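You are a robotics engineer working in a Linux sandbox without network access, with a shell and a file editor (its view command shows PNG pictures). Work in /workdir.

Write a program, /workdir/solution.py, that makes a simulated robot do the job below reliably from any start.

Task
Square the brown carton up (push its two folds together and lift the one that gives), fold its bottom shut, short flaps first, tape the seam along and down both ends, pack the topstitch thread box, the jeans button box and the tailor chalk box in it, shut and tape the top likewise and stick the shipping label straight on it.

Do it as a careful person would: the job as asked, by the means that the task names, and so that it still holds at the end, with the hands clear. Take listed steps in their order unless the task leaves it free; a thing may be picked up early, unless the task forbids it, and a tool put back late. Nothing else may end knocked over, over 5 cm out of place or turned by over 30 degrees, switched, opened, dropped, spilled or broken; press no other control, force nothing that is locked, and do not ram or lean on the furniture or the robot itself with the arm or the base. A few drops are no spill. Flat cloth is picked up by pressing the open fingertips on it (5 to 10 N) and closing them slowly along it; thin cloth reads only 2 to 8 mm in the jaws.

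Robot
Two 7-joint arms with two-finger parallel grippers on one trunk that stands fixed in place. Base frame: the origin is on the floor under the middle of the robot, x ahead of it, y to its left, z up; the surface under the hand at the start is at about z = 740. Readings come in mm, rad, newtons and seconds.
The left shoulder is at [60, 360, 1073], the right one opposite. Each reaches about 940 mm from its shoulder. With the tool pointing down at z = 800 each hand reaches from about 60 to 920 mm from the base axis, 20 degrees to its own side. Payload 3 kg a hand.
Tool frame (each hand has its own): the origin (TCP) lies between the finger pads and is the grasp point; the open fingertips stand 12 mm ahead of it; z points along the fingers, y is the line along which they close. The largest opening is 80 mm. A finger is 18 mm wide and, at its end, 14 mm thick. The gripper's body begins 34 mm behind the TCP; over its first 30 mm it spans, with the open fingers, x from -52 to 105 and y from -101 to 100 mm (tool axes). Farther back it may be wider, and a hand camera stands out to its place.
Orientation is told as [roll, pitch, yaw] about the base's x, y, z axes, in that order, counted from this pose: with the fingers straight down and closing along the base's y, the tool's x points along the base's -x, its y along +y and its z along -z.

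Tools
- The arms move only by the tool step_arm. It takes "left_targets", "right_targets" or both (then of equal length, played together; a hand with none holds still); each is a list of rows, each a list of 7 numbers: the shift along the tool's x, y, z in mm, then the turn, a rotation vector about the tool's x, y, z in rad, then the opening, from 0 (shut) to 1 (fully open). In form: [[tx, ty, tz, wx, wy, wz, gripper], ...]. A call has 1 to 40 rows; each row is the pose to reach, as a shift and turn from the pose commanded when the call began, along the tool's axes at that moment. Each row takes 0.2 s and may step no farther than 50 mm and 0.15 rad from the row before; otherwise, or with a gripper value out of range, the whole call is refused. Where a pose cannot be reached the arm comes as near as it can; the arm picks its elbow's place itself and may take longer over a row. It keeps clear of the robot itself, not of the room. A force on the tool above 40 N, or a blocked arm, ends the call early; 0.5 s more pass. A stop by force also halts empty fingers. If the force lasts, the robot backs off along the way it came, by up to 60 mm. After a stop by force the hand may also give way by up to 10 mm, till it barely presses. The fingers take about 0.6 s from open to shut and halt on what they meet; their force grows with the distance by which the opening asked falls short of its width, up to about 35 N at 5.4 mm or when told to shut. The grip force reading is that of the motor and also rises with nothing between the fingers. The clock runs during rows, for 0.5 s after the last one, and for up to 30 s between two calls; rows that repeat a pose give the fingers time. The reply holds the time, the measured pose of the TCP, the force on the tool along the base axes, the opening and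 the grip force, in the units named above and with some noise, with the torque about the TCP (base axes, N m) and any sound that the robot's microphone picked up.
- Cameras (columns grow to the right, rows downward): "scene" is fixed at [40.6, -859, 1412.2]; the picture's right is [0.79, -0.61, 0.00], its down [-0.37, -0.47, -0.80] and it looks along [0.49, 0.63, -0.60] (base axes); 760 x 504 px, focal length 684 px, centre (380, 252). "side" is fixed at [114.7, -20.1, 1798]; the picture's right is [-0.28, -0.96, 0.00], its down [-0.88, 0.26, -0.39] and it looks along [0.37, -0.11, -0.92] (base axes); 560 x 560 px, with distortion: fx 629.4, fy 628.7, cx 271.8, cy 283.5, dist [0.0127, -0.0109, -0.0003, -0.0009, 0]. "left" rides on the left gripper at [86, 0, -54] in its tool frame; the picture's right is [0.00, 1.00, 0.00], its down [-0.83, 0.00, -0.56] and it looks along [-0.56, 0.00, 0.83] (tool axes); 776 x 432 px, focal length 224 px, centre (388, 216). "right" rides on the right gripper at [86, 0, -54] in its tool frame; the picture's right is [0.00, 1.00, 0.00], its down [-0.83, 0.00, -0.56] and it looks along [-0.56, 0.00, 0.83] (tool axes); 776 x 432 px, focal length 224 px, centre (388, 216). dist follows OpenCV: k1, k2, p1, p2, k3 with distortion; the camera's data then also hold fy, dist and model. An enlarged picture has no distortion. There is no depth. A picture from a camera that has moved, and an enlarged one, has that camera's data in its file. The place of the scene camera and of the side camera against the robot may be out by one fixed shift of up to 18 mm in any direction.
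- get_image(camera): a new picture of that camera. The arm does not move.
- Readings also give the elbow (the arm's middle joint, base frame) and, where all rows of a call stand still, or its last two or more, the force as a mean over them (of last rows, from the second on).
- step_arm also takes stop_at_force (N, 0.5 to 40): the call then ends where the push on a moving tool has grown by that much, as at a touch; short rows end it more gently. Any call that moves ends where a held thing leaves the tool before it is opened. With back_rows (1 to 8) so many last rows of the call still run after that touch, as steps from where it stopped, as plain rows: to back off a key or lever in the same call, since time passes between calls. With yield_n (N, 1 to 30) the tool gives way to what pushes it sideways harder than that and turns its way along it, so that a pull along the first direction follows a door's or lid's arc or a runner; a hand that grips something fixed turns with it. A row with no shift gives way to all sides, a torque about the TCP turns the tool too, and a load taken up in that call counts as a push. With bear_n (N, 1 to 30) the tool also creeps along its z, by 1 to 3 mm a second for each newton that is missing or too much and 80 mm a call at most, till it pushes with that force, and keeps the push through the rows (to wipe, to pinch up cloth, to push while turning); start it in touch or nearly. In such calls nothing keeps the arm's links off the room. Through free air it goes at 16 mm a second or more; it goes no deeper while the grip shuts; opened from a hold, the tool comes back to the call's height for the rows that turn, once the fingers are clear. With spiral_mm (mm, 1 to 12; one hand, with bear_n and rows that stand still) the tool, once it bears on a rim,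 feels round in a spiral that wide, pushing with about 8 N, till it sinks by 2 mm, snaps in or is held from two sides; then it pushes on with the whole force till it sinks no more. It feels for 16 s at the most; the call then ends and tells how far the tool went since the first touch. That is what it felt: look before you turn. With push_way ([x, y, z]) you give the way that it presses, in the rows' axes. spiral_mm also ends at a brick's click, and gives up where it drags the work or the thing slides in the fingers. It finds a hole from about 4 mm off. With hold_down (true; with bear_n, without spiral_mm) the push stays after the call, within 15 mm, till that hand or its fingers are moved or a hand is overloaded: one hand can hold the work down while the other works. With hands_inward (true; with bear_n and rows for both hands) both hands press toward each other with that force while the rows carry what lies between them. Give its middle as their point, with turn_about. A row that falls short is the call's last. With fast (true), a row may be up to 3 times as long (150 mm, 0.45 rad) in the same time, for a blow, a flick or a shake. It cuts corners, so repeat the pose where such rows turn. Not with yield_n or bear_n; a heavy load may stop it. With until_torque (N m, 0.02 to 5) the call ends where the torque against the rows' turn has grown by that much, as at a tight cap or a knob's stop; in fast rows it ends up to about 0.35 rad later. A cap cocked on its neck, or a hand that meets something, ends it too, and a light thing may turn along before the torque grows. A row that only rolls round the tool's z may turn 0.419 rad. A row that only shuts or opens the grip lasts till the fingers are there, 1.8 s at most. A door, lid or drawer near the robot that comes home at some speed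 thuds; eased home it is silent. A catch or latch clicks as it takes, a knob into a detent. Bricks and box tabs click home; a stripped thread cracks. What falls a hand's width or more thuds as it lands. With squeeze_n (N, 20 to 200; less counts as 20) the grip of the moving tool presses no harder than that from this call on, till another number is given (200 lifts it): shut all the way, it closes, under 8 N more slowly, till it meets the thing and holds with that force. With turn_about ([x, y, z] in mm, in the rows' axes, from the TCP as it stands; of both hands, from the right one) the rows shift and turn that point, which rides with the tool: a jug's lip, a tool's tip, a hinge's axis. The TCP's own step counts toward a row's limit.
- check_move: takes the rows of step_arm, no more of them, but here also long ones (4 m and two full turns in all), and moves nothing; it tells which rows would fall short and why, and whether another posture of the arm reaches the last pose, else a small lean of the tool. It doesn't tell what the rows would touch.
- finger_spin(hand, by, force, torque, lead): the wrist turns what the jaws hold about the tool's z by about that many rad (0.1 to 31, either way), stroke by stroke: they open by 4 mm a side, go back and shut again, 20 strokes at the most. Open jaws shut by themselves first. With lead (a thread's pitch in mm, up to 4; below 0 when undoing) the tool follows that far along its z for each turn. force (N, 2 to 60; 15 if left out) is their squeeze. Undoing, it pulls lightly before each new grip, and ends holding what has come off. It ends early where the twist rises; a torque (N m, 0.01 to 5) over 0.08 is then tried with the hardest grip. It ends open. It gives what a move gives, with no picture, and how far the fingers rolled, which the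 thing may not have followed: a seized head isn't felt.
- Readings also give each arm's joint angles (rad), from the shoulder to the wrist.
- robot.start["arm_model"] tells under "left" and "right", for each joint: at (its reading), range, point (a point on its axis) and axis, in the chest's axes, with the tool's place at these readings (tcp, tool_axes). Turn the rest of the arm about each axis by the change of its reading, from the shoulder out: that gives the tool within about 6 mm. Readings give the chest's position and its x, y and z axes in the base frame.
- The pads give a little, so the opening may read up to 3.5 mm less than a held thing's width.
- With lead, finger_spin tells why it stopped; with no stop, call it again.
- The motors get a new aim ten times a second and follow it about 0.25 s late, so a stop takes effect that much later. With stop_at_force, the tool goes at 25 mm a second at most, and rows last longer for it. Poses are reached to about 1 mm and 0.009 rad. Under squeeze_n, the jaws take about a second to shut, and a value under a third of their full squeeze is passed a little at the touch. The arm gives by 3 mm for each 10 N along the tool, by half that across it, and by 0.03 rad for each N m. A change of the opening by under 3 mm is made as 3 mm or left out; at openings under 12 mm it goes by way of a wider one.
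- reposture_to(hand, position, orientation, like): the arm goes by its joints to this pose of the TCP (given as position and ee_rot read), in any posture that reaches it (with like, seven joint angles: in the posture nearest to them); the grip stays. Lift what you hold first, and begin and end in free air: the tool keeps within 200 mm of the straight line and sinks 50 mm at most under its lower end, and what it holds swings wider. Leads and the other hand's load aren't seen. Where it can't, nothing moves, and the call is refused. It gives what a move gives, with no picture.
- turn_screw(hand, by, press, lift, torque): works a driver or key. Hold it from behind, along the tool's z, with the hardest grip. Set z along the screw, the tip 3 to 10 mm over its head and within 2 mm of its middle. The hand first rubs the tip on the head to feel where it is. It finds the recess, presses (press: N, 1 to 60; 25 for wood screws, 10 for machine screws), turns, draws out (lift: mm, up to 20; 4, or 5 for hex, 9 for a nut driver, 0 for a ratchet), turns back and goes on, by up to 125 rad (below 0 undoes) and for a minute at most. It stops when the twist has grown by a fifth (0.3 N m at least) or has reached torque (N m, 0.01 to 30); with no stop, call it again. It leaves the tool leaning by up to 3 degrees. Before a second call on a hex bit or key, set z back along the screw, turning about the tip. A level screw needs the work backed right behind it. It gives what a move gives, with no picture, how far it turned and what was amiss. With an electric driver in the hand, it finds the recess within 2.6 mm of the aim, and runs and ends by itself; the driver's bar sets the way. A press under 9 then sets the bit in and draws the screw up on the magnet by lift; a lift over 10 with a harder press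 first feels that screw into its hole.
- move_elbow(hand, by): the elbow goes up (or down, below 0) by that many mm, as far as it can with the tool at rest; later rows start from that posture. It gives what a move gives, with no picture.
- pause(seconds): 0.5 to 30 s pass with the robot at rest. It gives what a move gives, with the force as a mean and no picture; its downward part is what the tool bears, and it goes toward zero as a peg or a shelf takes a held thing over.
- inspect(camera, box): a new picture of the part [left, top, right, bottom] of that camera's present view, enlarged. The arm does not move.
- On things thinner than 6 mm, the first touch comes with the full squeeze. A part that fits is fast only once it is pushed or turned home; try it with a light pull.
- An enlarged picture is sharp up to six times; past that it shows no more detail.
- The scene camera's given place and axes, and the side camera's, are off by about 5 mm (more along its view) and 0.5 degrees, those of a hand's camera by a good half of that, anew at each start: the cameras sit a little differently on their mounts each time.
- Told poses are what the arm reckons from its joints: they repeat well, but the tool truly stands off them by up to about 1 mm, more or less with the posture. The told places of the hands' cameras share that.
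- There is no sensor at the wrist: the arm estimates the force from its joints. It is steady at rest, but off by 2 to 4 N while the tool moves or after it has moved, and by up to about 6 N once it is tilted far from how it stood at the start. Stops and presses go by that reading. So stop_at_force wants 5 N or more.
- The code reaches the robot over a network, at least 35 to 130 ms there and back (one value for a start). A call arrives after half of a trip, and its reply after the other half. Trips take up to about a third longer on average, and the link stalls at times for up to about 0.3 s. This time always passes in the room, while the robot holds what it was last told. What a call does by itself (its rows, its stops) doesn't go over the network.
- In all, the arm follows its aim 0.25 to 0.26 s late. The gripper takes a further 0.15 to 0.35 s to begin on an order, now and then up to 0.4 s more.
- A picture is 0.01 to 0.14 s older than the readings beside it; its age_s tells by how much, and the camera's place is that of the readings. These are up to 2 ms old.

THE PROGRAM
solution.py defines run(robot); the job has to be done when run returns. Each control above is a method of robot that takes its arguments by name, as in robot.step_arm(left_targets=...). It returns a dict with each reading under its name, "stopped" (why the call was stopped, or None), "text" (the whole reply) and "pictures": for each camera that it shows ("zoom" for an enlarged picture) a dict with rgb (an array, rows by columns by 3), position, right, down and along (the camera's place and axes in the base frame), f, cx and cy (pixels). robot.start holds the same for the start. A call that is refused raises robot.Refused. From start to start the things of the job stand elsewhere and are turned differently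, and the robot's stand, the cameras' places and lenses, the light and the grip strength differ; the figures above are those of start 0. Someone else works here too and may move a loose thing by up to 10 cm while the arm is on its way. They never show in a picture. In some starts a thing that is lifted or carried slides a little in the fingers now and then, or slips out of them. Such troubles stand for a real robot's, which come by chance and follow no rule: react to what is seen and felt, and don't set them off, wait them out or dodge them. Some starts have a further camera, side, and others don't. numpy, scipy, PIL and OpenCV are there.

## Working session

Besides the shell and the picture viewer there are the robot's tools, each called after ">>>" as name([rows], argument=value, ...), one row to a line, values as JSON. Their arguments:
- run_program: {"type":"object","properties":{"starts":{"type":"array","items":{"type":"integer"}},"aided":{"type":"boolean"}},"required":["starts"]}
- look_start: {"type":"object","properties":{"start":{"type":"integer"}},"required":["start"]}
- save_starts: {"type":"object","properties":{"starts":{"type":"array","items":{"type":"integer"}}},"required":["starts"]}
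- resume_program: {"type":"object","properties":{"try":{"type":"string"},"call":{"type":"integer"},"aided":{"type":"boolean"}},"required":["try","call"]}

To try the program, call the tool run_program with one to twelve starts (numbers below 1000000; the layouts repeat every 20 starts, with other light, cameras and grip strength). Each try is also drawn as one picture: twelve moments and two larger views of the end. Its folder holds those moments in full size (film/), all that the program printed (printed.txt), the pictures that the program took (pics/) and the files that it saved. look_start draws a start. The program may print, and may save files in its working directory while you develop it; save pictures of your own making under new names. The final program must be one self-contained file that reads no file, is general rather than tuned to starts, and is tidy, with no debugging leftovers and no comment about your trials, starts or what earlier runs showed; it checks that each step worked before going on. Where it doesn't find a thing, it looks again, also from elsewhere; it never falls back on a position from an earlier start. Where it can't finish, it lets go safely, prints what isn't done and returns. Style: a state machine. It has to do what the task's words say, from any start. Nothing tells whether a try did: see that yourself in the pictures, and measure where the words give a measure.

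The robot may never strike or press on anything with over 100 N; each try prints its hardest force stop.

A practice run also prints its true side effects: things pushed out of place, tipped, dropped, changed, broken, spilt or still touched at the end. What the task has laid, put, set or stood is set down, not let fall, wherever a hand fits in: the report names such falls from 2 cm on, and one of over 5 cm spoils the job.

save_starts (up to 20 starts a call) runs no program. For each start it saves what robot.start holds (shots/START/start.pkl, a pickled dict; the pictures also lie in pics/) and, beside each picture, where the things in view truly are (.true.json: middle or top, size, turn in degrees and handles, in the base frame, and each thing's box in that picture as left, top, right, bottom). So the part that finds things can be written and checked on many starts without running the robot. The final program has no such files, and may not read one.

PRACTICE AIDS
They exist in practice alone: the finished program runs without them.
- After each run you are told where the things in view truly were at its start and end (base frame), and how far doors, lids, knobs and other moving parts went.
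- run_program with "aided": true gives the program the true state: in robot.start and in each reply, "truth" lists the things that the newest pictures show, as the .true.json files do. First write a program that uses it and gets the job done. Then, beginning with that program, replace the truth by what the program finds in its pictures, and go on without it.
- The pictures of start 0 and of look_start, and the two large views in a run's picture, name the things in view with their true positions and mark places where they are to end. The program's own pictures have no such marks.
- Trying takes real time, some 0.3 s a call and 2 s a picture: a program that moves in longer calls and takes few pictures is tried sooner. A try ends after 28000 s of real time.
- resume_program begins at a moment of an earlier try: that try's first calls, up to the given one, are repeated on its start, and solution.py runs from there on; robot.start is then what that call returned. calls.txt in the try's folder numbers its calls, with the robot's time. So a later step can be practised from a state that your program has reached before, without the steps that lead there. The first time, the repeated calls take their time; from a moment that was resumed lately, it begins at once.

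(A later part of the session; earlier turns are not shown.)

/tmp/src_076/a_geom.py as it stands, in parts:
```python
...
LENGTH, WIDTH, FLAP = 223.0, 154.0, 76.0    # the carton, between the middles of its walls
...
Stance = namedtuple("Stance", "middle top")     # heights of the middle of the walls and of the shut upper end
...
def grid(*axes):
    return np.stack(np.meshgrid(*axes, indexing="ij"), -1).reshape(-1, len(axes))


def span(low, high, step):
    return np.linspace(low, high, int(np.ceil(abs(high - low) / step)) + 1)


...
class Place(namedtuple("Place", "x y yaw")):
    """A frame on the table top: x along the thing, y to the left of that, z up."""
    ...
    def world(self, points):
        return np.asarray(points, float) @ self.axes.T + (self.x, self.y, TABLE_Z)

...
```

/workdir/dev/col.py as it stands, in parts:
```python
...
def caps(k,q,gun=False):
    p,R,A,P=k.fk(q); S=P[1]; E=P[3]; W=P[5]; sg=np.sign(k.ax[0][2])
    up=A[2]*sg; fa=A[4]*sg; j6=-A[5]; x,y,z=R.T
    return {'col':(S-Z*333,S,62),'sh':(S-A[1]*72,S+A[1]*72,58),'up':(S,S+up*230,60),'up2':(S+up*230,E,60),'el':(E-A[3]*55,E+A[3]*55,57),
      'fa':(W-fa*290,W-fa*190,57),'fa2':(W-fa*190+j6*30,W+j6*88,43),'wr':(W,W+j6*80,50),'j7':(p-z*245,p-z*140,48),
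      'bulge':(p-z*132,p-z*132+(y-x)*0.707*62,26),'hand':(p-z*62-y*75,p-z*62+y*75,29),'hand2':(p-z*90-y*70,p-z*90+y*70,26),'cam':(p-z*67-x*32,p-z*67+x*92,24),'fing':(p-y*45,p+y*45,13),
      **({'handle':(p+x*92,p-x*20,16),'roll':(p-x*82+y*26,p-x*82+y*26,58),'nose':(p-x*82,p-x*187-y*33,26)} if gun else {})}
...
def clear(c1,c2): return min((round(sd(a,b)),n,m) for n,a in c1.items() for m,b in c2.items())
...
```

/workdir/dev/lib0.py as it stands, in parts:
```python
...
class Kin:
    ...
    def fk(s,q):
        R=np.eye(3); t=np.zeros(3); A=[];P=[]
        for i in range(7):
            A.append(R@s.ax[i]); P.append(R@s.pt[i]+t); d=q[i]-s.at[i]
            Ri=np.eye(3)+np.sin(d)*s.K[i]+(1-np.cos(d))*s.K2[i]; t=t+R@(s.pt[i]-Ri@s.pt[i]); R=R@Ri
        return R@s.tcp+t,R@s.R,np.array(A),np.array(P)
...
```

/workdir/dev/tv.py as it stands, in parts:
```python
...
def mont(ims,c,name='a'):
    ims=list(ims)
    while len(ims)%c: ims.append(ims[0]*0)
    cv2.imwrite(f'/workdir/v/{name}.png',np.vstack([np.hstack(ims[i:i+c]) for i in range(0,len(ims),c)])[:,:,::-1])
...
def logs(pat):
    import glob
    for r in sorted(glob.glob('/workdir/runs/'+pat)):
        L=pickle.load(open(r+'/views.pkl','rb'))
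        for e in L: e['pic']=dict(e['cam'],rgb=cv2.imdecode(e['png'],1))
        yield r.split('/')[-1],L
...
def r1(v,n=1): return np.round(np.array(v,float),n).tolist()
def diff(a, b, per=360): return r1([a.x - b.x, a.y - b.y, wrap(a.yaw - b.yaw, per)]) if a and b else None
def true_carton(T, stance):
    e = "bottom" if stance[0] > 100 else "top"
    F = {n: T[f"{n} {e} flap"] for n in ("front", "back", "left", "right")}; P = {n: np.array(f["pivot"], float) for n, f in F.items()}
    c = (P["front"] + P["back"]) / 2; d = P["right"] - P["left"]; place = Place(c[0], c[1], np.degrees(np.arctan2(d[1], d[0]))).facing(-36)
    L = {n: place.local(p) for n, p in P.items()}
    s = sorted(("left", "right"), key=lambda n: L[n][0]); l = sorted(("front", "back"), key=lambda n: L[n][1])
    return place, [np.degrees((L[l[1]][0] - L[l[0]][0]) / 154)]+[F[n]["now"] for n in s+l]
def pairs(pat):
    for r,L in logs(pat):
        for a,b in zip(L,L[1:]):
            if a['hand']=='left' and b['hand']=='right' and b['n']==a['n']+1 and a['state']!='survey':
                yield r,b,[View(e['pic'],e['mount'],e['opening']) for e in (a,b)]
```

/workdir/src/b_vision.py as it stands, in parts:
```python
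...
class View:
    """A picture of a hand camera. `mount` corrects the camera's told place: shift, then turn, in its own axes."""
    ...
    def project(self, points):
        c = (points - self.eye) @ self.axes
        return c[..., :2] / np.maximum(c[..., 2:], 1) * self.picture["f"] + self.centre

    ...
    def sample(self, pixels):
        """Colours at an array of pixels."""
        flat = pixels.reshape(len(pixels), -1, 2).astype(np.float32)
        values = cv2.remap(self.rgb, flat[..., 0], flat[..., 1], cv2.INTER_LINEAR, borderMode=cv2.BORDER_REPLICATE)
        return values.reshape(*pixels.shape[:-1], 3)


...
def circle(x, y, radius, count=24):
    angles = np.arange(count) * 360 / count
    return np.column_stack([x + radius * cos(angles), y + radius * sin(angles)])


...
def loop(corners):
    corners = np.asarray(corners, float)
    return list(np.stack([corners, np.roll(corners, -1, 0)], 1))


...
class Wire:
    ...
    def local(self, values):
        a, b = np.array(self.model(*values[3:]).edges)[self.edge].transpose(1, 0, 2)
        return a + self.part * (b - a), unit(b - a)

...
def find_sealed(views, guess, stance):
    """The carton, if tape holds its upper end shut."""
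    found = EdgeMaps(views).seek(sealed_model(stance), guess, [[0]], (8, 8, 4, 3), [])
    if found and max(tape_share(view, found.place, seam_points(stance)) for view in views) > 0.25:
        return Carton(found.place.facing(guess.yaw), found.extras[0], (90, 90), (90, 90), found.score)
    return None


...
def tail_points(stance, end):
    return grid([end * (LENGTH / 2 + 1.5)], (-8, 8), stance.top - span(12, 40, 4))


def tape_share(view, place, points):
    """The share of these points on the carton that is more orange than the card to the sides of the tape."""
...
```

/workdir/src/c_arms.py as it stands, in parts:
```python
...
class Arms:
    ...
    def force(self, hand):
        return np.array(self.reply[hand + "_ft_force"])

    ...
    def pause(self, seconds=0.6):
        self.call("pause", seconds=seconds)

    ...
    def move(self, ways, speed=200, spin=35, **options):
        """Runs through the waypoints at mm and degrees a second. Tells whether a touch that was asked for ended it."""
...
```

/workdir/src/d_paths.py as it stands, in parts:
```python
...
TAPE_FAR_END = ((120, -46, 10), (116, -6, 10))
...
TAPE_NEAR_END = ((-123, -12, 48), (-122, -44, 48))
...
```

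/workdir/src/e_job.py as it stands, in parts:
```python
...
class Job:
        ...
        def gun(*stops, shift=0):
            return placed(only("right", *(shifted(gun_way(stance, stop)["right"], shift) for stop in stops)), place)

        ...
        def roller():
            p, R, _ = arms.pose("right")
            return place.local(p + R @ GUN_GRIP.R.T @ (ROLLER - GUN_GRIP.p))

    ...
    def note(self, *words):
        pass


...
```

>>> resume_program(try="080_start63", call=152, aided=true)

```text
start 63: the program ran to its end; ended at 374 s after 35 calls; force stops 0; side effects: kit gun is still touched; picture: runs/084_start63/film.png
truly, at the start (base frame, mm): brown carton middle [480.0, -55.0, 742.0], turned -90.0 degrees; topstitch thread box middle [483.0, 117.0, 757.0], turned -94.0 degrees; brown carton inside top [435.0, -55.0, 818.0], turned -90.0 degrees; jeans button box middle [332.0, 104.0, 755.0], turned -104.0 degrees; tailor chalk box middle [342.0, 305.0, 752.0], turned -58.0 degrees; shipping label middle [645.0, 180.0, 815.0], turned -90.0 degrees; brown carton back top flap middle [569.0, -205.0, 751.0], turned to 0.0 degrees (shut 90.0, open 0.0); brown carton right top flap middle [565.0, -240.0, 744.0], turned to -0.0 degrees (shut 90.0, open 0.0); brown carton back wall middle [480.0, -205.0, 751.0], turned to 178.0 degrees (shut 90.0, open 0.0); brown carton right wall middle [480.0, -240.0, 744.0], turned to 2.0 degrees (shut 90.0, open 0.0); brown carton front top flap middle [569.0, -55.0, 742.0], turned to 0.0 degrees (shut 90.0, open 0.0); brown carton back bottom flap middle [391.0, -205.0, 751.0], turned to 0.0 degrees (shut 90.0, open 0.0); brown carton right bottom flap middle [395.0, -240.0, 744.0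], turned to -0.0 degrees (shut 90.0, open 0.0); brown carton left top flap middle [565.0, -20.0, 748.0], turned to 0.0 degrees (shut 90.0, open 0.0); carton leaflet middle [864.0, -150.0, 873.0], turned -90.0 degrees; brown carton left wall middle [480.0, -20.0, 748.0], turned to 2.0 degrees (shut 90.0, open 0.0)
truly, at the end (base frame, mm): brown carton middle [478.0, -165.0, 866.0], turned -161.0 degrees; topstitch thread box middle [483.0, 117.0, 757.0], turned -94.0 degrees; brown carton inside top [502.0, -238.0, 911.0], turned -161.0 degrees; jeans button box middle [332.0, 104.0, 755.0], turned -104.0 degrees; tailor chalk box middle [342.0, 305.0, 752.0], turned -58.0 degrees; shipping label middle [645.0, 180.0, 815.0], turned -90.0 degrees; red tape gun middle [437.0, -440.0, 1078.0], turned 14.0 degrees; brown carton front bottom flap middle [490.0, -201.0, 917.0], turned to 90.3 degrees (shut 90.0, open 0.0); brown carton left bottom flap middle [569.0, -214.0, 910.0], turned to 94.2 degrees (shut 90.0, open 0.0); brown carton right bottom flap middle [430.0, -264.0, 909.0], turned to 96.7 degrees (shut 90.0, open 0.0); brown carton back bottom flap middle [508.0, -276.0, 917.0], turned to 90.4 degrees (shut 90.0, open 0.0); brown carton left wall middle [605.0, -203.0, 866.0], turned to 87.4 degrees (shut 90.0, open 0.0); brown carton front top flap middle [478.0, -165.0, 778.0], turned to 0.3 degrees (shut 90.0, open 0.0); brown carton right wall middle [393.0, -274.0, 866.0], turned to 87.4 degrees (shut 90.0, open 0.0); brown carton back wall middle [521.0, -312.0, 866.0], turned to 92.6 degrees (shut 90.0, open 0.0); brown carton right top flap middle [393.0, -274.0, 782.0], turned to 0.0 degrees (shut 90.0, open 0.0)
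truly, parts that move: brown carton back top flap turns from 90 (shut) to 0 (open) degrees: 0 at the start, 0 to 0 on the way, 0 at the end; brown carton right top flap turns from 90 (shut) to 0 (open) degrees: -0 at the start, -0 to -0 on the way, 0 at the end; brown carton back wall turns from 90 (shut) to 0 (open) degrees: 178 at the start, 92.6 to 178 on the way, 92.6 at the end; brown carton right wall turns from 90 (shut) to 0 (open) degrees: 2 at the start, 2 to 87.4 on the way, 87.4 at the end; brown carton front top flap turns from 90 (shut) to 0 (open) degrees: 0 at the start, -0.4 to 0.3 on the way, 0.3 at the end; brown carton back bottom flap turns from 90 (shut) to 0 (open) degrees: 0 at the start, 0 to 90.5 on the way, 90.4 at the end; brown carton right bottom flap turns from 90 (shut) to 0 (open) degrees: -0 at the start, -0 to 96.8 on the way, 96.7 at the end; brown carton left top flap turns from 90 (shut) to 0 (open) degrees: 0 at the start, 0 to 0 on the way, 0 at the end
Place(x=np.float64(499.4450724885786), y=np.float64(-239.23009573142832), yaw=np.float64(18.73041400315714)) Place(x=500.1393621246093, y=-237.74797705256657, yaw=18.613763028182376) 738.6685310209893
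   [156] MOVED red tape gun [306.0, -304.0, 1037.0] [316.0, -301.0, 1036.0] 18.0 90
(-123, -12, 48) 12 False False [-3.8, 0.2, -0.5] [-2.3, 1.5, 19.0] 22.4
(-119, -12, 48) 12 False False [-3.5, -1.1, 0.7] [-2.0, 1.5, 18.8] 22.8
(-115, -12, 48) 12 False False [-4.3, -1.3, 0.0] [-2.0, 1.5, 18.9] 23.4
(-111, -12, 48) 12 False False [-3.3, -1.8, 0.4] [-2.1, 1.4, 18.9] 24.1
   [164] MOVED red tape gun [326.0, -298.0, 1033.0] [305.0, -305.0, 1033.0] 17.0 90
(-134, -12, 48) 20 False False [-0.1, 0.3, -0.3] [-2.3, 1.5, 19.0] 24.1
   [166] MOVED red tape gun [305.0, -305.0, 1033.0] [319.0, -301.0, 1033.0] 17.0 90
(-119, -12, 48) 60 False False [-1.2, -0.9, 0.6] [-2.3, 1.8, 19.0] 24.1
   [168] MOVED red tape gun [319.0, -301.0, 1033.0] [285.0, -312.0, 1019.0] 17.0 90
(-134, -12, 58) 20 False False [0.1, -0.5, -0.3] [-3.4, 0.2, 19.6] 24.1
   [170] MOVED red tape gun [286.0, -312.0, 1019.0] [296.0, -309.0, 1019.0] 17.0 90
(-123, -12, 58) 12 False False [-1.0, -0.3, -0.1] [-3.5, 0.2, 19.7] 24.1
(-119, -12, 58) 12 False False [-1.7, -0.6, -0.1] [-3.4, 0.2, 19.7] 23.8
(-115, -12, 58) 12 False False [-0.8, -0.3, -0.7] [-3.5, 0.1, 19.8] 23.8
 <r>(-111, -12, 58) 12 True False [-5.5, -1.3, 1.5] [-3.1, 0.0, 19.6] 24.1
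   [178] MOVED red tape gun [306.0, -305.0, 1018.0] [307.0, -305.0, 986.0] 16.0 90
(-110, -44, 58) 20 False False [-2.5, 0.2, 1.2] [-3.3, 0.1, 19.7] 24.4
   [180] MOVED red tape gun [307.0, -305.0, 986.0] [316.0, -302.0, 1001.0] 16.0 90
(-122, -44, 48) 20 False False [-0.5, 0.6, -0.7] [-3.5, 0.6, 19.7] 24.1
   [182] MOVED red tape gun [316.0, -302.0, 1001.0] [342.0, -293.0, 1016.0] 17.0 89
(-124, -42, 36) 20 False False [-0.3, 0.4, -0.9] [-2.8, 0.5, 19.9] 23.1
   [184] MOVED red tape gun [342.0, -293.0, 1016.0] [318.0, -301.0, 1017.0] 17.0 89
(-165, -45, 30) 20 False False [0.0, -0.1, 0.4] [-2.8, 0.5, 19.6] 22.4
   [186] MOVED red tape gun [318.0, -300.0, 1017.0] [437.0, -440.0, 1078.0] 14.0 89
 <s>END t=374 calls=187 fails=[]
```

```bash
cd /workdir && cat > dev/t48.py <<'EOF'
exec(open('/workdir/dev/tv.py').read())
ims=[]
for pat,nn in (('083_start59',790),('080_start67',None),('080_start69',None)):
    if nn is None: nn=int([l for l in open(f'/workdir/runs/{pat}/notes.txt') if ' tape ' in l][-1].split(']')[0][1:])
    r,b,views=[x for x in pairs(pat) if x[1]['n']<nn][-1]
    st=Stance(*b['stance']); c=find_sealed(views,Place(*b['guess']),st); v=views[1]
    P=c.place.world(tail_points(st,-1)); im=v.picture['rgb'].copy(); px=v.project(P)
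    def orange(w): return -np.diff(np.log(v.sample(v.project(c.place.world(w))))) @ (1, 0.25)
    pts=tail_points(st,-1); print(pat,np.round(orange(pts),2).tolist(),[round(float(np.median(orange(pts*(1,0,1)+a*Y))),2) for a in (-45,45)])
    for u,w in px: cv2.circle(im,(int(u),int(w)),1,(0,255,0),-1)
    u,w=px.mean(0).astype(int); im=np.pad(im,((100,100),(100,100),(0,0)))
    ims.append(cv2.resize(im[w:w+200,u:u+200],None,fx=2,fy=2))
mont(ims,3)
EOF
python3 dev/t48.py
```

```text
083_start59 [0.62, 0.6, 0.61, 0.62, 0.56, 0.46, 0.39, 0.37, 0.59, 0.59, 0.6, 0.58, 0.51, 0.42, 0.37, 0.35] [0.3, 0.32]
080_start67 [0.72, 0.75, 0.75, 0.68, 0.61, 0.56, 0.55, 0.56, 0.62, 0.63, 0.63, 0.63, 0.61, 0.6, 0.6, 0.62] [0.5, 0.16]
080_start69 [0.66, 0.65, 0.65, 0.66, 0.66, 0.66, 0.65, 0.65, 0.68, 0.71, 0.68, 0.65, 0.65, 0.65, 0.65, 0.66] [0.41, 0.4]
```

View /workdir/v/a.png

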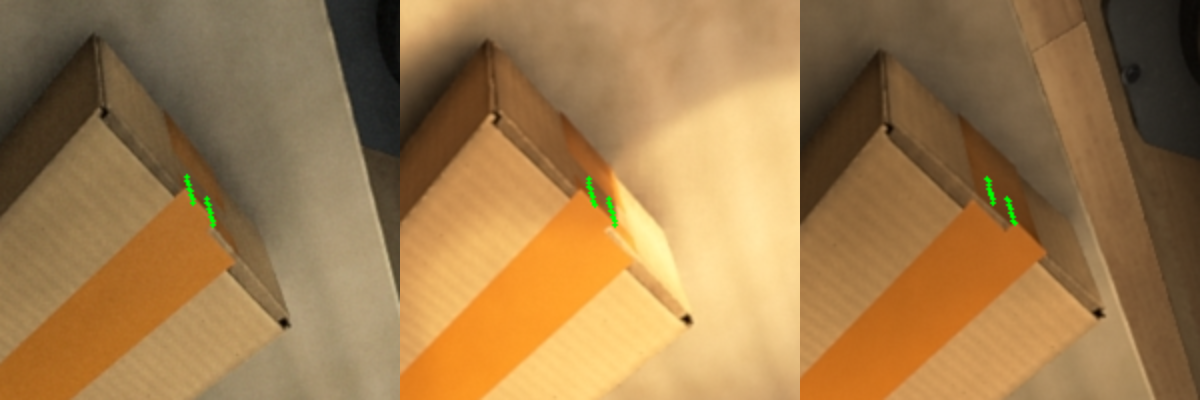

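```bash
cd /workdir && dev/sub <<'EOF'
@@ b_vision
<<<<
def tail_points(stance, end):
    return grid([end * (LENGTH / 2 + 1.5)], (-8, 8), stance.top - span(12, 40, 4))
====
def tail_points(stance, end, out=0):
    return grid([end * (LENGTH / 2 + 1.5 + out)], (-8, 8), stance.top - span(16, 40, 4))
>>>>
<<<<
def refine(view, model, score, place, least):
====
def tail_share(view, place, stance, end):
    """The same for an end wall. That is seen at a slant, so it is also sought a little farther out."""
    return max(tape_share(view, place, tail_points(stance, end, out)) for out in (0, 2, 4, 6))


def refine(view, model, score, place, least):
>>>>
@@ d_paths
<<<<
TAPE_CUT = 
====
# Shifts and added leans that press the roller ever harder on a wall. The gun gives way in the jaws under them.
FAR_NUDGES = ((0, 0), (-3, 0), (-6, 0), (-9, 0), (-12, 0))
NEAR_NUDGES = ((0, 0), (3, 0), (4, 8), (8, 10), (12, 12))
TAPE_CUT = 
>>>>
@@ e_job
<<<<
        near = tape_share(self.views[1], place, tail_points(self.stance, -1))
====
        near = tail_share(self.views[1], place, self.stance, -1)
>>>>
<<<<
        far = tape_share(view, place, tail_points(self.stance, 1))
====
        far = tail_share(view, place, self.stance, 1)
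>>>>
<<<<
        def roll_on_wall(stops, shifts):
....
            arms.move(gun(*stops[1:], shift=shift * X), speed=20)
====
        def roll_on_wall(stops, nudges):
            """Presses the roller on an end wall till tape is heard to come off the roll, rolls on and gives the shift."""
            for shift, lean in nudges:
                first, last = np.add(stops, (shift, 0, lean))
                arms.heard = ""
                arms.move(gun(first), speed=12, spin=12)
                arms.pause()
                self.note("wall", shift, "rip" in arms.heard, roller(), arms.force("right") - weight, arms.force("left"))
                if "rip" in arms.heard:
                    break
            arms.move(gun(last), speed=20)
            return shift * X
>>>>
<<<<
        roll_on_wall(TAPE_FAR_END, (0, -3, -6, -9))
====
        roll_on_wall(TAPE_FAR_END, FAR_NUDGES)
>>>>
<<<<
        roll_on_wall(TAPE_NEAR_END, (0, 2, 4))
====
        nudged = roll_on_wall(TAPE_NEAR_END, NEAR_NUDGES)
>>>>
<<<<
        arms.move(gun(*TAPE_CUT), speed=20, spin=9)
====
        arms.move(gun(*TAPE_CUT, shift=nudged), speed=20, spin=9)
>>>>
EOF
cat > dev/t48.py <<'EOF'
exec(open('/workdir/dev/tv.py').read())
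import glob
for d in sorted(glob.glob('/workdir/runs/08[03]_*')):
  pat=d.split('/')[-1]; PP=list(pairs(pat)); L=next(logs(pat))[1]
  for l in open(f'{d}/notes.txt'):
    if ' tape ' not in l: continue
    nn=int(l.split(']')[0][1:]); r,b,views=[x for x in PP if x[1]['n']<nn][-1]
    st=Stance(*b['stance']); c=find_sealed(views,Place(*b['guess']),st); e=[x for x in L if x['n']<=nn][-1]
    t=true_carton(b['truth'],st)[0]
    print(pat,l.strip(),[round(tape_share(views[1],c.place,tail_points(st,-1,o))*100) for o in (0,2,4,6)],[round(tape_share(View(e['pic'],e['mount'],e['opening']),c.place,tail_points(st,1,o))*100) for o in (0,2,4,6)],r1(t.local(c.place.world((0,0,0)))[:2]))
EOF
python3 dev/t48.py; grep -n "TAPE_CUT =" -B4 -A2 src/d_paths.py
```

```text
080_start59 [309] tape 100 100 100 [100, 100, 100, 93] [100, 100, 100, 100] [0.7, 0.9]
080_start60 [216] tape 100 100 100 [100, 100, 100, 93] [100, 100, 100, 100] [0.5, -0.6]
080_start60 [433] tape 100 100 100 [100, 100, 100, 100] [100, 100, 100, 100] [-1.4, -1.3]
080_start61 [168] tape 100 100 100 [100, 100, 100, 79] [100, 100, 100, 100] [0.9, 1.0]
080_start61 [430] tape 100 100 100 [100, 100, 100, 100] [100, 100, 100, 100] [1.9, 0.7]
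080_start62 [194] tape 100 100 100 [100, 100, 100, 93] [100, 100, 100, 100] [0.6, -0.7]
080_start63 [177] tape 100 19 100 [14, 0, 0, 0] [100, 100, 100, 100] [0.9, 0.5]
080_start64 [169] tape 100 100 100 [100, 100, 100, 100] [100, 100, 100, 100] [3.2, -1.2]
080_start64 [366] tape 100 100 100 [100, 100, 100, 100] [100, 100, 100, 100] [3.2, -2.5]
080_start67 [296] tape 100 100 100 [100, 86, 50, 0] [100, 100, 100, 100] [0.7, -0.2]
080_start67 [542] tape 100 81 100 [79, 50, 50, 50] [100, 100, 100, 100] [0.5, -0.1]
080_start68 [168] tape 100 100 100 [100, 100, 100, 79] [100, 100, 100, 100] [0.4, 0.2]
080_start68 [366] tape 100 100 100 [100, 100, 100, 100] [100, 100, 100, 100] [0.5, -0.1]
080_start69 [196] tape 100 100 100 [100, 100, 100, 93] [100, 100, 100, 100] [1.1, -0.2]
080_start69 [393] tape 100 100 100 [100, 100, 100, 100] [100, 100, 100, 100] [0.6, -0.5]
080_start74 [168] tape 100 100 100 [100, 100, 100, 64] [100, 100, 100, 100] [0.5, -0.3]
080_start74 [365] tape 100 100 100 [100, 100, 100, 100] [100, 100, 100, 100] [0.7, -0.7]
080_start75 [168] tape 100 100 100 [100, 100, 100, 79] [100, 100, 100, 100] [-1.0, -0.2]
080_start75 [363] tape 100 100 100 [100, 100, 100, 100] [100, 100, 100, 100] [-1.5, 0.0]
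080_start77 [167] tape 100 100 100 [100, 100, 100, 93] [100, 100, 100, 100] [2.6, -0.2]
080_start77 [386] tape 100 100 100 [100, 100, 100, 100] [100, 100, 100, 100] [2.1, -0.9]
083_start59 [790] tape 100 75 100 [71, 43, 71, 93] [100, 100, 100, 100] [1.0, 0.4]
118-TAPE_NEAR_END = ((-123, -12, 48), (-122, -44, 48))
119-# Shifts and added leans that press the roller ever harder on a wall. The gun gives way in the jaws under them.
120-FAR_NUDGES = ((0, 0), (-3, 0), (-6, 0), (-9, 0), (-12, 0))
121-NEAR_NUDGES = ((0, 0), (3, 0), (4, 8), (8, 10), (12, 12))
122:TAPE_CUT = ((-124, -42, 36), (-165, -45, 30))
123-TAPE_RETREAT = ((-170, -15, 24, -30), (-145, 15, 12, -170))
124-TAPE_POSTURE = (-0.1, 0.5, -0.5, 1.7, 0.9, 2.2, 0.6)    # the elbow out, which turns the shoulder away from the handle
```

```bash
cd /workdir && cat > dev/t49.py <<'EOF'
exec(open('/workdir/dev/tv.py').read())
ims=[]
for pat,nn in (('083_start59',790),('080_start67',542)):
    r,b,views=[x for x in pairs(pat) if x[1]['n']<nn][-1]
    st=Stance(*b['stance']); c=find_sealed(views,Place(*b['guess']),st); v=views[1]
    e=c.place.local(v.eye); print(r1(e), 'grazing',np.degrees(np.arctan2(-e[0]-113,e[2]-70)),'skew',c.skew)
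    px=v.project(c.place.world(tail_points(st,-1))); u,w=px.mean(0).astype(int)
    im=cv2.resize(np.clip(np.pad(v.picture['rgb'],((50,50),(50,50),(0,0)))[w:w+100,u:u+100]*1.0,0,255).astype(np.uint8),None,fx=5,fy=5,interpolation=cv2.INTER_CUBIC)
    T=lambda p:tuple(((p-(u-50,w-50)+.5)*5).astype(int))
    for p in px: cv2.circle(im,T(p),1,(0,255,0),-1)
    for a,bb in loop([(-113,-78,2),(-113,78,2),(-113,78,98),(-113,-78,98)]): cv2.line(im,T(v.project(c.place.world(a))),T(v.project(c.place.world(bb))),(0,0,255),1)
    ims.append(im)
mont(ims,2)
EOF
python3 dev/t49.py; grep -h "work place" runs/080*/printed.txt | sed 's/.*work place//' | tr '\n' ' '
```

```text
[-192.7, -177.2, 463.1] grazing 11.45697306744659 skew 2.7617358671316485
[-200.3, -171.7, 466.0] grazing 12.435810461014727 skew 3.3243478872606573
 [490.0, -270.0, 18.0]  [490.0, -270.0, 18.0]  [480.0, -290.0, 18.0]  [490.0, -270.0, 18.0]  [490.0, -270.0, 18.0]  [490.0, -270.0, 18.0]  [490.0, -290.0, 18.0]  [490.0, -290.0, 18.0]  [500.0, -240.0, 18.0]  [490.0, -270.0, 18.0]  [490.0, -270.0, 18.0]  [490.0, -270.0, 18.0]  [490.0, -270.0, 18.0]  [490.0, -270.0, 18.0]  [490.0, -270.0, 18.0]  [490.0, -270.0, 18.0]  [490.0, -270.0, 18.0]  [540.0, -260.0, 18.0]  [540.0, -270.0, 18.0]  [490.0, -270.0, 18.0]  [490.0, -270.0, 18.0]  [490.0, -270.0, 18.0]  [490.0, -270.0, 18.0] 
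```

View /workdir/v/a.png

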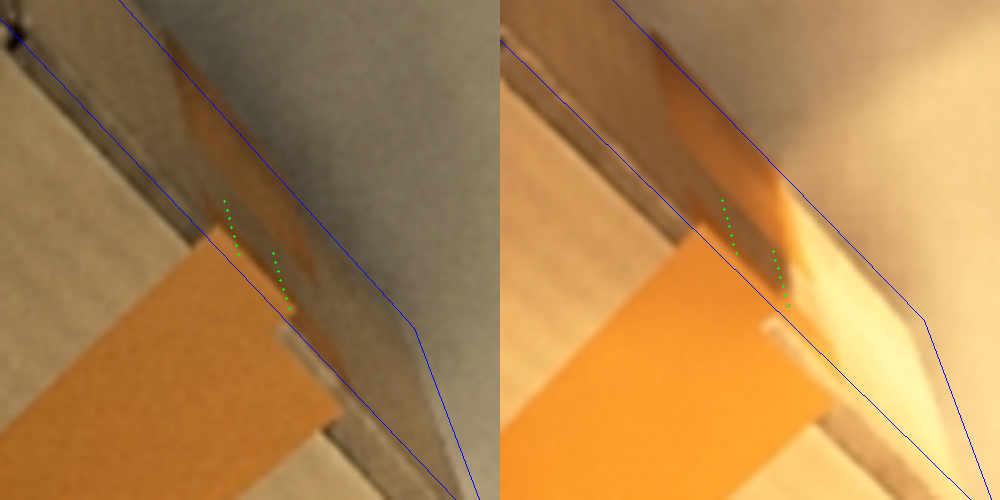

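```bash
cd /workdir && for d in runs/080_start* runs/083*; do echo "$d $(grep -ho 'grip [0-9.]*' $d/printed.txt | head -1): $(tr '\n' ' ' < $d/printed.txt | grep -o '<[rs]*>\|tape [0-9]* [0-9]* [0-9]*' | tr '\n' ' ')"; done; grep -h "down" runs/080_start{67,69,68,61}/notes.txt
```

```text
runs/080_start59 grip 21.8: tape    <r> <r> <r> <rrrrrr> <r> <r> <r> <s> tape 100 100 100 tape    tape    tape    
runs/080_start60 grip 40.8: tape    <r> <rr> <r> <rrrrrrr> <r> <r> <rr> <s> tape 100 100 100 <r> <rr> <r> <rrrrrrr> <r> <r> <rr> <s> tape 100 100 100 
runs/080_start61 grip 35.7: <r> <rr> <r> <rrrrrr> <r> <r> <rr> <s> tape 100 100 100 <r> <rr> <r> <rrrrrr> <r> <r> <rr> <s> tape 100 100 100 
runs/080_start62 grip 43.6: <r> <rr> <r> <rrrrrrr> <r> <r> <rr> <s> tape 100 100 100 
runs/080_start63 grip 20.0: <r> <r> <r> <rrrrr> <r> <s> tape 100 19 100 
runs/080_start64 grip 30.6: <r> <rr> <r> <rrrrrr> <r> <r> <rr> <s> tape 100 100 100 <r> <rr> <r> <rrrrrrr> <r> <r> <rsr> <s> tape 100 100 100 
runs/080_start67 grip 21.4: tape    <r> <rr> <r> <rrrrrrr> <r> <r> <rr> <s> tape 100 100 100 <r> <rr> <r> <rrrrrr> <r> <r> <srs> tape 100 81 100 
runs/080_start68 grip 26.4: <r> <rr> <r> <rrrrrrr> <r> <r> <rr> <s> tape 100 100 100 <r> <rr> <r> <rrrrrrr> <r> <r> <rrsr> <srs> tape 100 100 100 
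runs/080_start69 grip 23.0: <r> <rr> <r> <rrrrrrr> <r> <r> <r> <rs> tape 100 100 100 <r> <rr> <r> <r> <rrrrrr> <r> <r> <rr> <s> tape 100 100 100 
runs/080_start74 grip 39.6: <r> <rr> <r> <rrrrrr> <r> <r> <rr> <s> tape 100 100 100 <r> <rr> <r> <rrrrrrr> <r> <r> <rr> <s> tape 100 100 100 
runs/080_start75 grip 28.9: <r> <rr> <r> <rrrrrr> <r> <r> <rr> <s> tape 100 100 100 <r> <rr> <r> <r> <rrrrrr> <r> <r> <rr> <s> tape 100 100 100 
runs/080_start77 grip 37.1: <r> <rr> <r> <rrrrr> <r> <r> <rr> <s> tape 100 100 100 <r> <rr> <r> <rrrrrrr> <r> <r> <rsr> <s> tape 100 100 100 
runs/083_start59 : <r> <rr> <r> <rrrrrrr> <r> <r> <s> tape 100 75 100 tape    tape    
[278] down [-125,1,134] [-4,1,1] [-1,0,19] 23
[524] down [-124,0,59] [-1,1,0] [-3,7,20] 23
[178] down [-126,-2,132] [-2,-1,1] [0,0,22] 22
[375] down [-127,0,59] [-3,-1,-1] [-5,4,25] 22
[150] down [-126,-1,133] [-4,0,0] [-1,1,18] 22
[348] down [-124,0,57] [-4,-4,1] [-2,6,21] 22
[150] down [-127,-1,132] [-4,0,-2] [0,0,20] 22
[412] down [-127,1,57] [-5,-1,2] [-4,5,22] 22
```

```bash
cd /workdir && cat dev/col.py | cut -c1-220; cat dev/rp.py | cut -c1-200
```

```text
exec(open('/workdir/dev/lib0.py').read())
st=pickle.load(open('/workdir/shots/7/start.pkl','rb')); K={h:Kin(st,h) for h in ('left','right')}
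def caps(k,q,gun=False):
    p,R,A,P=k.fk(q); S=P[1]; E=P[3]; W=P[5]; sg=np.sign(k.ax[0][2])
    up=A[2]*sg; fa=A[4]*sg; j6=-A[5]; x,y,z=R.T
    return {'col':(S-Z*333,S,62),'sh':(S-A[1]*72,S+A[1]*72,58),'up':(S,S+up*230,60),'up2':(S+up*230,E,60),'el':(E-A[3]*55,E+A[3]*55,57),
      'fa':(W-fa*290,W-fa*190,57),'fa2':(W-fa*190+j6*30,W+j6*88,43),'wr':(W,W+j6*80,50),'j7':(p-z*245,p-z*140,48),
      'bulge':(p-z*132,p-z*132+(y-x)*0.707*62,26),'hand':(p-z*62-y*75,p-z*62+y*75,29),'hand2':(p-z*90-y*70,p-z*90+y*70,26),'cam':(p-z*67-x*32,p-z*67+x*92,24),'fing':(p-y*45,p+y*45,13),
      **({'handle':(p+x*92,p-x*20,16),'roll':(p-x*82+y*26,p-x*82+y*26,58),'nose':(p-x*82,p-x*187-y*33,26)} if gun else {})}
def sd(a,b):
    t=np.linspace(0,1,9)[:,None]; A=a[0]+t*(a[1]-a[0]); d=b[1]-b[0]; u=np.clip((A-b[0])@d/(d@d+1e-9),0,1)[:,None]
    return np.linalg.norm(A-b[0]-u*d,axis=1).min()-a[2]-b[2]
def clear(c1,c2): return min((round(sd(a,b)),n,m) for n,a in c1.items() for m,b in c2.items())
def own(c): return clear({n:c[n] for n in c if n in('hand','hand2','cam','handle','j7','wr','bulge')},{n:c[n] for n in('col','sh','up')})
def low(c): return min((round(min(a[0][2],a[1][2])-a[2]),n) for n,a in c.items() if n not in('col','fing'))
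def r1(q): return np.round(q,2).tolist()
import pickle,sys,numpy as np
np.set_printoptions(suppress=True,linewidth=200)
R=pickle.load(open(f'/workdir/runs/{sys.argv[1]}/replies.pkl','rb')); h={'l':'left','r':'right'}[sys.argv[4]]
for r in R:
    if int(sys.argv[2])<=r['n']<=int(sys.argv[3]) and h+'_position' in r: print(r['n'],r['control'][:5],r['clock'],np.rint(r[h+'_position']).astype(int),np.rint(np.degrees(r[h+'_ee_rot'])).astype(int)
```

```bash
cd /workdir && grep -n "def \|class " dev/lib0.py | cut -c1-140; cat > dev/t50.py <<'EOF'
import pickle,glob
exec(open('/workdir/dev/col.py').read()); ZZ=Z
G={}; exec(''.join(open(f'/workdir/src/{f}.py').read() for f in ('a_geom','b_vision','c_arms','d_paths')),G)
from scipy.spatial.transform import Rotation as Ro
k=K['right']
def ik(q,p,R):
    q=np.array(q,float)
    for _ in range(60):
        p0,R0,A,P=k.fk(q); e=np.r_[(p-p0)/300,Ro.from_matrix(R@R0.T).as_rotvec()]
        J=np.array([np.r_[np.cross(a,p0-pp)/300,a] for a,pp in zip(A,P)]).T
        q+=J.T@np.linalg.solve(J@J.T+1e-4*np.eye(6),e)*0.5
    return q
def hc(q):
    c=caps(k,q); p,R,_,_=k.fk(q); g=G['GUN_GRIP']; W=lambda v:p+R@g.R.T@(np.array(v,float)-g.p)
    return clear({'handle':(W((-143,-15.5,29)),W((-30,-15.5,29)),18),**{n:c[n] for n in('hand','cam')}},{n:c[n] for n in('col','sh','up')})
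for d in sorted(glob.glob('/workdir/runs/080_*')):
    Rp={r['n']:r for r in pickle.load(open(d+'/replies.pkl','rb'))}; N=open(d+'/notes.txt').read().splitlines()
    for i,l in enumerate(N):
        if ' near ' not in l or i+1>=len(N): continue
        n=int(N[i+1].split(']')[0][1:]); q=Rp[n]['right_joint angles']; p,R,_,_=k.fk(q)
        st=G['BOTTOM_UP'] if p[2]>1010 else G['UPRIGHT']
        w0=G['gun_way'](st,(-123,-12,48))['right']; M=R@w0.R.T; o=p-M@w0.p; out=[]
        for s in ((-134,6,48),(-123,-12,48),(-134,-12,56),(-123,-12,56),(-120,-44,56),(-123,-12,62)):
            w=G['gun_way'](st,s)['right']; out.append(hc(ik(q,o+M@w.p,M@w.R)))
        print(d[-2:],st.top,np.rint(o[:2]),[c[0] for c in out],out[3][1:],np.round(q,1).tolist())
EOF
python3 dev/t50.py
```

```text
7:def V(*a): return np.array(a,float)
8:def unit(v): v=np.asarray(v,float); return v/np.linalg.norm(v)
9:def rot(axis,deg): return Rot.from_rotvec(unit(axis)*D(deg)).as_matrix()
10:def rpy(r): return Rot.from_euler('xyz',r).as_matrix()@R0
11:def to_rpy(R): return Rot.from_matrix(R@R0).as_euler('xyz')
12:def down(yaw): return rot(Z,yaw)@R0
13:def frame(z,y):
15:def rlog(R): return Rot.from_matrix(R).as_rotvec()
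16:def rexp(w): return Rot.from_rotvec(w).as_matrix()
17:class Abort(Exception): pass
18:class Bot:
19:    def __init__(s,robot):
23:    def sync(s,h): s.cmd[h]=s.pose(h)
24:    def pose(s,h): return np.array(s.last[h+'_position']),rpy(s.last[h+'_ee_rot'])
25:    def F(s,h): return np.array(s.last.get(h+'_mean force',s.last[h+'_ft_force']))
26:    def call(s,name,**k):
31:    def T(s):
33:    def path(s,ways,v=40,w=0.12):
48:    def rows(s,pts):
54:    def run(s,ways,v=40,w=0.12,**kw):
73:    def go(s,h,p=None,R=None,g=None,**kw): return s.run([{h:(p,R,g)}],**kw)
74:    def by(s,h,d,**kw): return s.go(h,s.cmd[h][0]+np.array(d,float),**kw)
75:    def grip(s,h,g,**kw): return s.run([{h:(None,None,g)}]*2,**kw)
76:    def repost(s,h,p,R,like=None):
79:    def pause(s,t): s.call('pause',seconds=t)
80:    def pic(s,cam,name=None,box=None):
84:    def say(s,tag=''):
88:def proj(c,P):
91:def ray(c,u,v): return np.array(c['along'])+np.array(c['right'])*(u-c['cx'])/c['f']+np.array(c['down'])*(v-c['cy'])/c.get('fy',c['f'])
92:def onz(c,u,v,z): d=ray(c,u,v); p=np.array(c['position']); return p+d*(z-p[2])/d[2]
94:def look_pose(target,dirn,dist,right):
99:def box_at(c,P,half):
103:class Kin:
104:    def __init__(s,start,h):
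108:    def fk(s,q):
114:    def margin(s,q): return np.minimum(q-s.lo,s.hi-q)
115:    def ik(s,p,R,q,n=60,null=0.3):
125:    def all(s,p,R,n=20):
131:def sweep(k,poses,q,step=0.25):
140:def flap_pose(H,out,a,r,R,w=40):
145:def gun_pose(roller,axis,lean,ga=-48):
150:def gs(b,t):
154:def long_pose(H,out,a,r,R):
158:class Tp:
159:    def __init__(s,b,C,yaw=20): s.b=b; s.C=C; s.e1=rot(Z,yaw)@X; s.e2=np.cross(Z,s.e1)
160:    def G(s,x,z,l,y=0): return {'right':gun_pose(s.C+s.e1*x+Z*z+s.e2*y,s.e2,l)}
161:    def loc(s,v): return V(v@s.e1,v@s.e2,v[2])
162:    def roller(s,cmd=False): p,R=s.b.cmd['right'] if cmd else s.b.pose('right'); return s.loc(p+R@V(-187,-33.5,0)-s.C)
163:    def rep(s,t):
170:def tip_pose(P,n,R):
174:def turn_ways(M0,M1,yaw0,yaw1,sense,lift,tilt=28,half=78.75,n=12):
184:def flare_pose(H,out,a,r,R):
188:def clamp(M,yaw,roll,half,tilt=12):
194:def quarter(M0,M1,y0,y1,r0,du,dw,half,gap=14):
59 179.0 [ 485. -268.] [58, 60, 15, 25, 26, 5] ('handle', 'col') [-0.1, -0.7, -0.7, 3.0, 0.6, 1.6, -0.0]
60 179.0 [ 479. -297.] [66, 67, 29, 37, 37, 21] ('handle', 'col') [-0.2, -0.5, -0.6, 2.8, 0.6, 1.8, -0.2]
60 104.0 [ 488. -279.] [51, 61, 27, 36, 38, 21] ('handle', 'col') [-0.1, -0.3, -0.7, 2.9, 0.7, 1.6, -0.4]
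61 179.0 [ 484. -271.] [64, 66, 25, 35, 35, 17] ('handle', 'col') [-0.0, -0.6, -0.7, 2.9, 0.6, 1.7, -0.1]
61 104.0 [ 483. -274.] [50, 59, 26, 34, 36, 20] ('handle', 'col') [-0.1, -0.2, -0.7, 2.9, 0.6, 1.6, -0.4]
62 179.0 [ 485. -295.] [69, 70, 32, 40, 40, 24] ('handle', 'col') [-0.2, -0.5, -0.7, 2.8, 0.6, 1.8, -0.2]
63 179.0 [ 498. -239.] [71, 75, 31, 41, 43, 22] ('handle', 'col') [0.0, -0.7, -0.7, 2.9, 0.7, 1.6, -0.1]
64 179.0 [ 488. -273.] [70, 72, 30, 39, 39, 21] ('handle', 'col') [-0.0, -0.6, -0.7, 2.9, 0.6, 1.7, -0.1]
64 104.0 [ 488. -276.] [52, 62, 27, 37, 39, 21] ('handle', 'col') [-0.1, -0.3, -0.7, 2.9, 0.7, 1.6, -0.4]
67 179.0 [ 481. -264.] [55, 57, 12, 22, 23, 2] ('handle', 'col') [-0.1, -0.8, -0.7, 3.0, 0.6, 1.6, 0.0]
67 104.0 [ 488. -275.] [50, 60, 26, 35, 37, 19] ('handle', 'col') [-0.1, -0.3, -0.7, 2.9, 0.7, 1.6, -0.4]
68 179.0 [ 484. -272.] [65, 67, 26, 35, 35, 18] ('handle', 'col') [-0.0, -0.6, -0.8, 2.9, 0.6, 1.7, -0.1]
68 104.0 [ 487. -275.] [49, 58, 24, 33, 36, 18] ('handle', 'col') [-0.1, -0.3, -0.7, 2.9, 0.7, 1.6, -0.4]
69 179.0 [ 489. -275.] [69, 71, 31, 40, 40, 22] ('handle', 'col') [-0.0, -0.6, -0.8, 2.9, 0.6, 1.7, -0.1]
69 104.0 [ 486. -274.] [50, 59, 26, 35, 37, 20] ('handle', 'col') [-0.1, -0.3, -0.7, 2.9, 0.7, 1.6, -0.4]
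74 179.0 [ 538. -266.] [114, 119, 77, 87, 88, 69] ('handle', 'col') [-0.1, -0.4, -0.5, 2.8, 0.8, 1.7, -0.2]
74 104.0 [ 535. -283.] [101, 111, 76, 85, 87, 69] ('handle', 'col') [-0.2, -0.1, -0.4, 2.7, 0.8, 1.7, -0.4]
75 179.0 [ 486. -269.] [67, 69, 28, 37, 37, 19] ('handle', 'col') [-0.0, -0.6, -0.7, 2.9, 0.6, 1.7, -0.1]
75 104.0 [ 483. -274.] [49, 58, 24, 33, 35, 18] ('handle', 'col') [-0.1, -0.3, -0.7, 2.9, 0.7, 1.6, -0.4]
77 179.0 [ 485. -274.] [66, 68, 27, 36, 36, 18] ('handle', 'col') [-0.0, -0.6, -0.7, 2.9, 0.6, 1.7, -0.1]
77 104.0 [ 485. -274.] [49, 58, 23, 33, 34, 16] ('handle', 'col') [-0.1, -0.3, -0.7, 2.9, 0.7, 1.6, -0.4]
```

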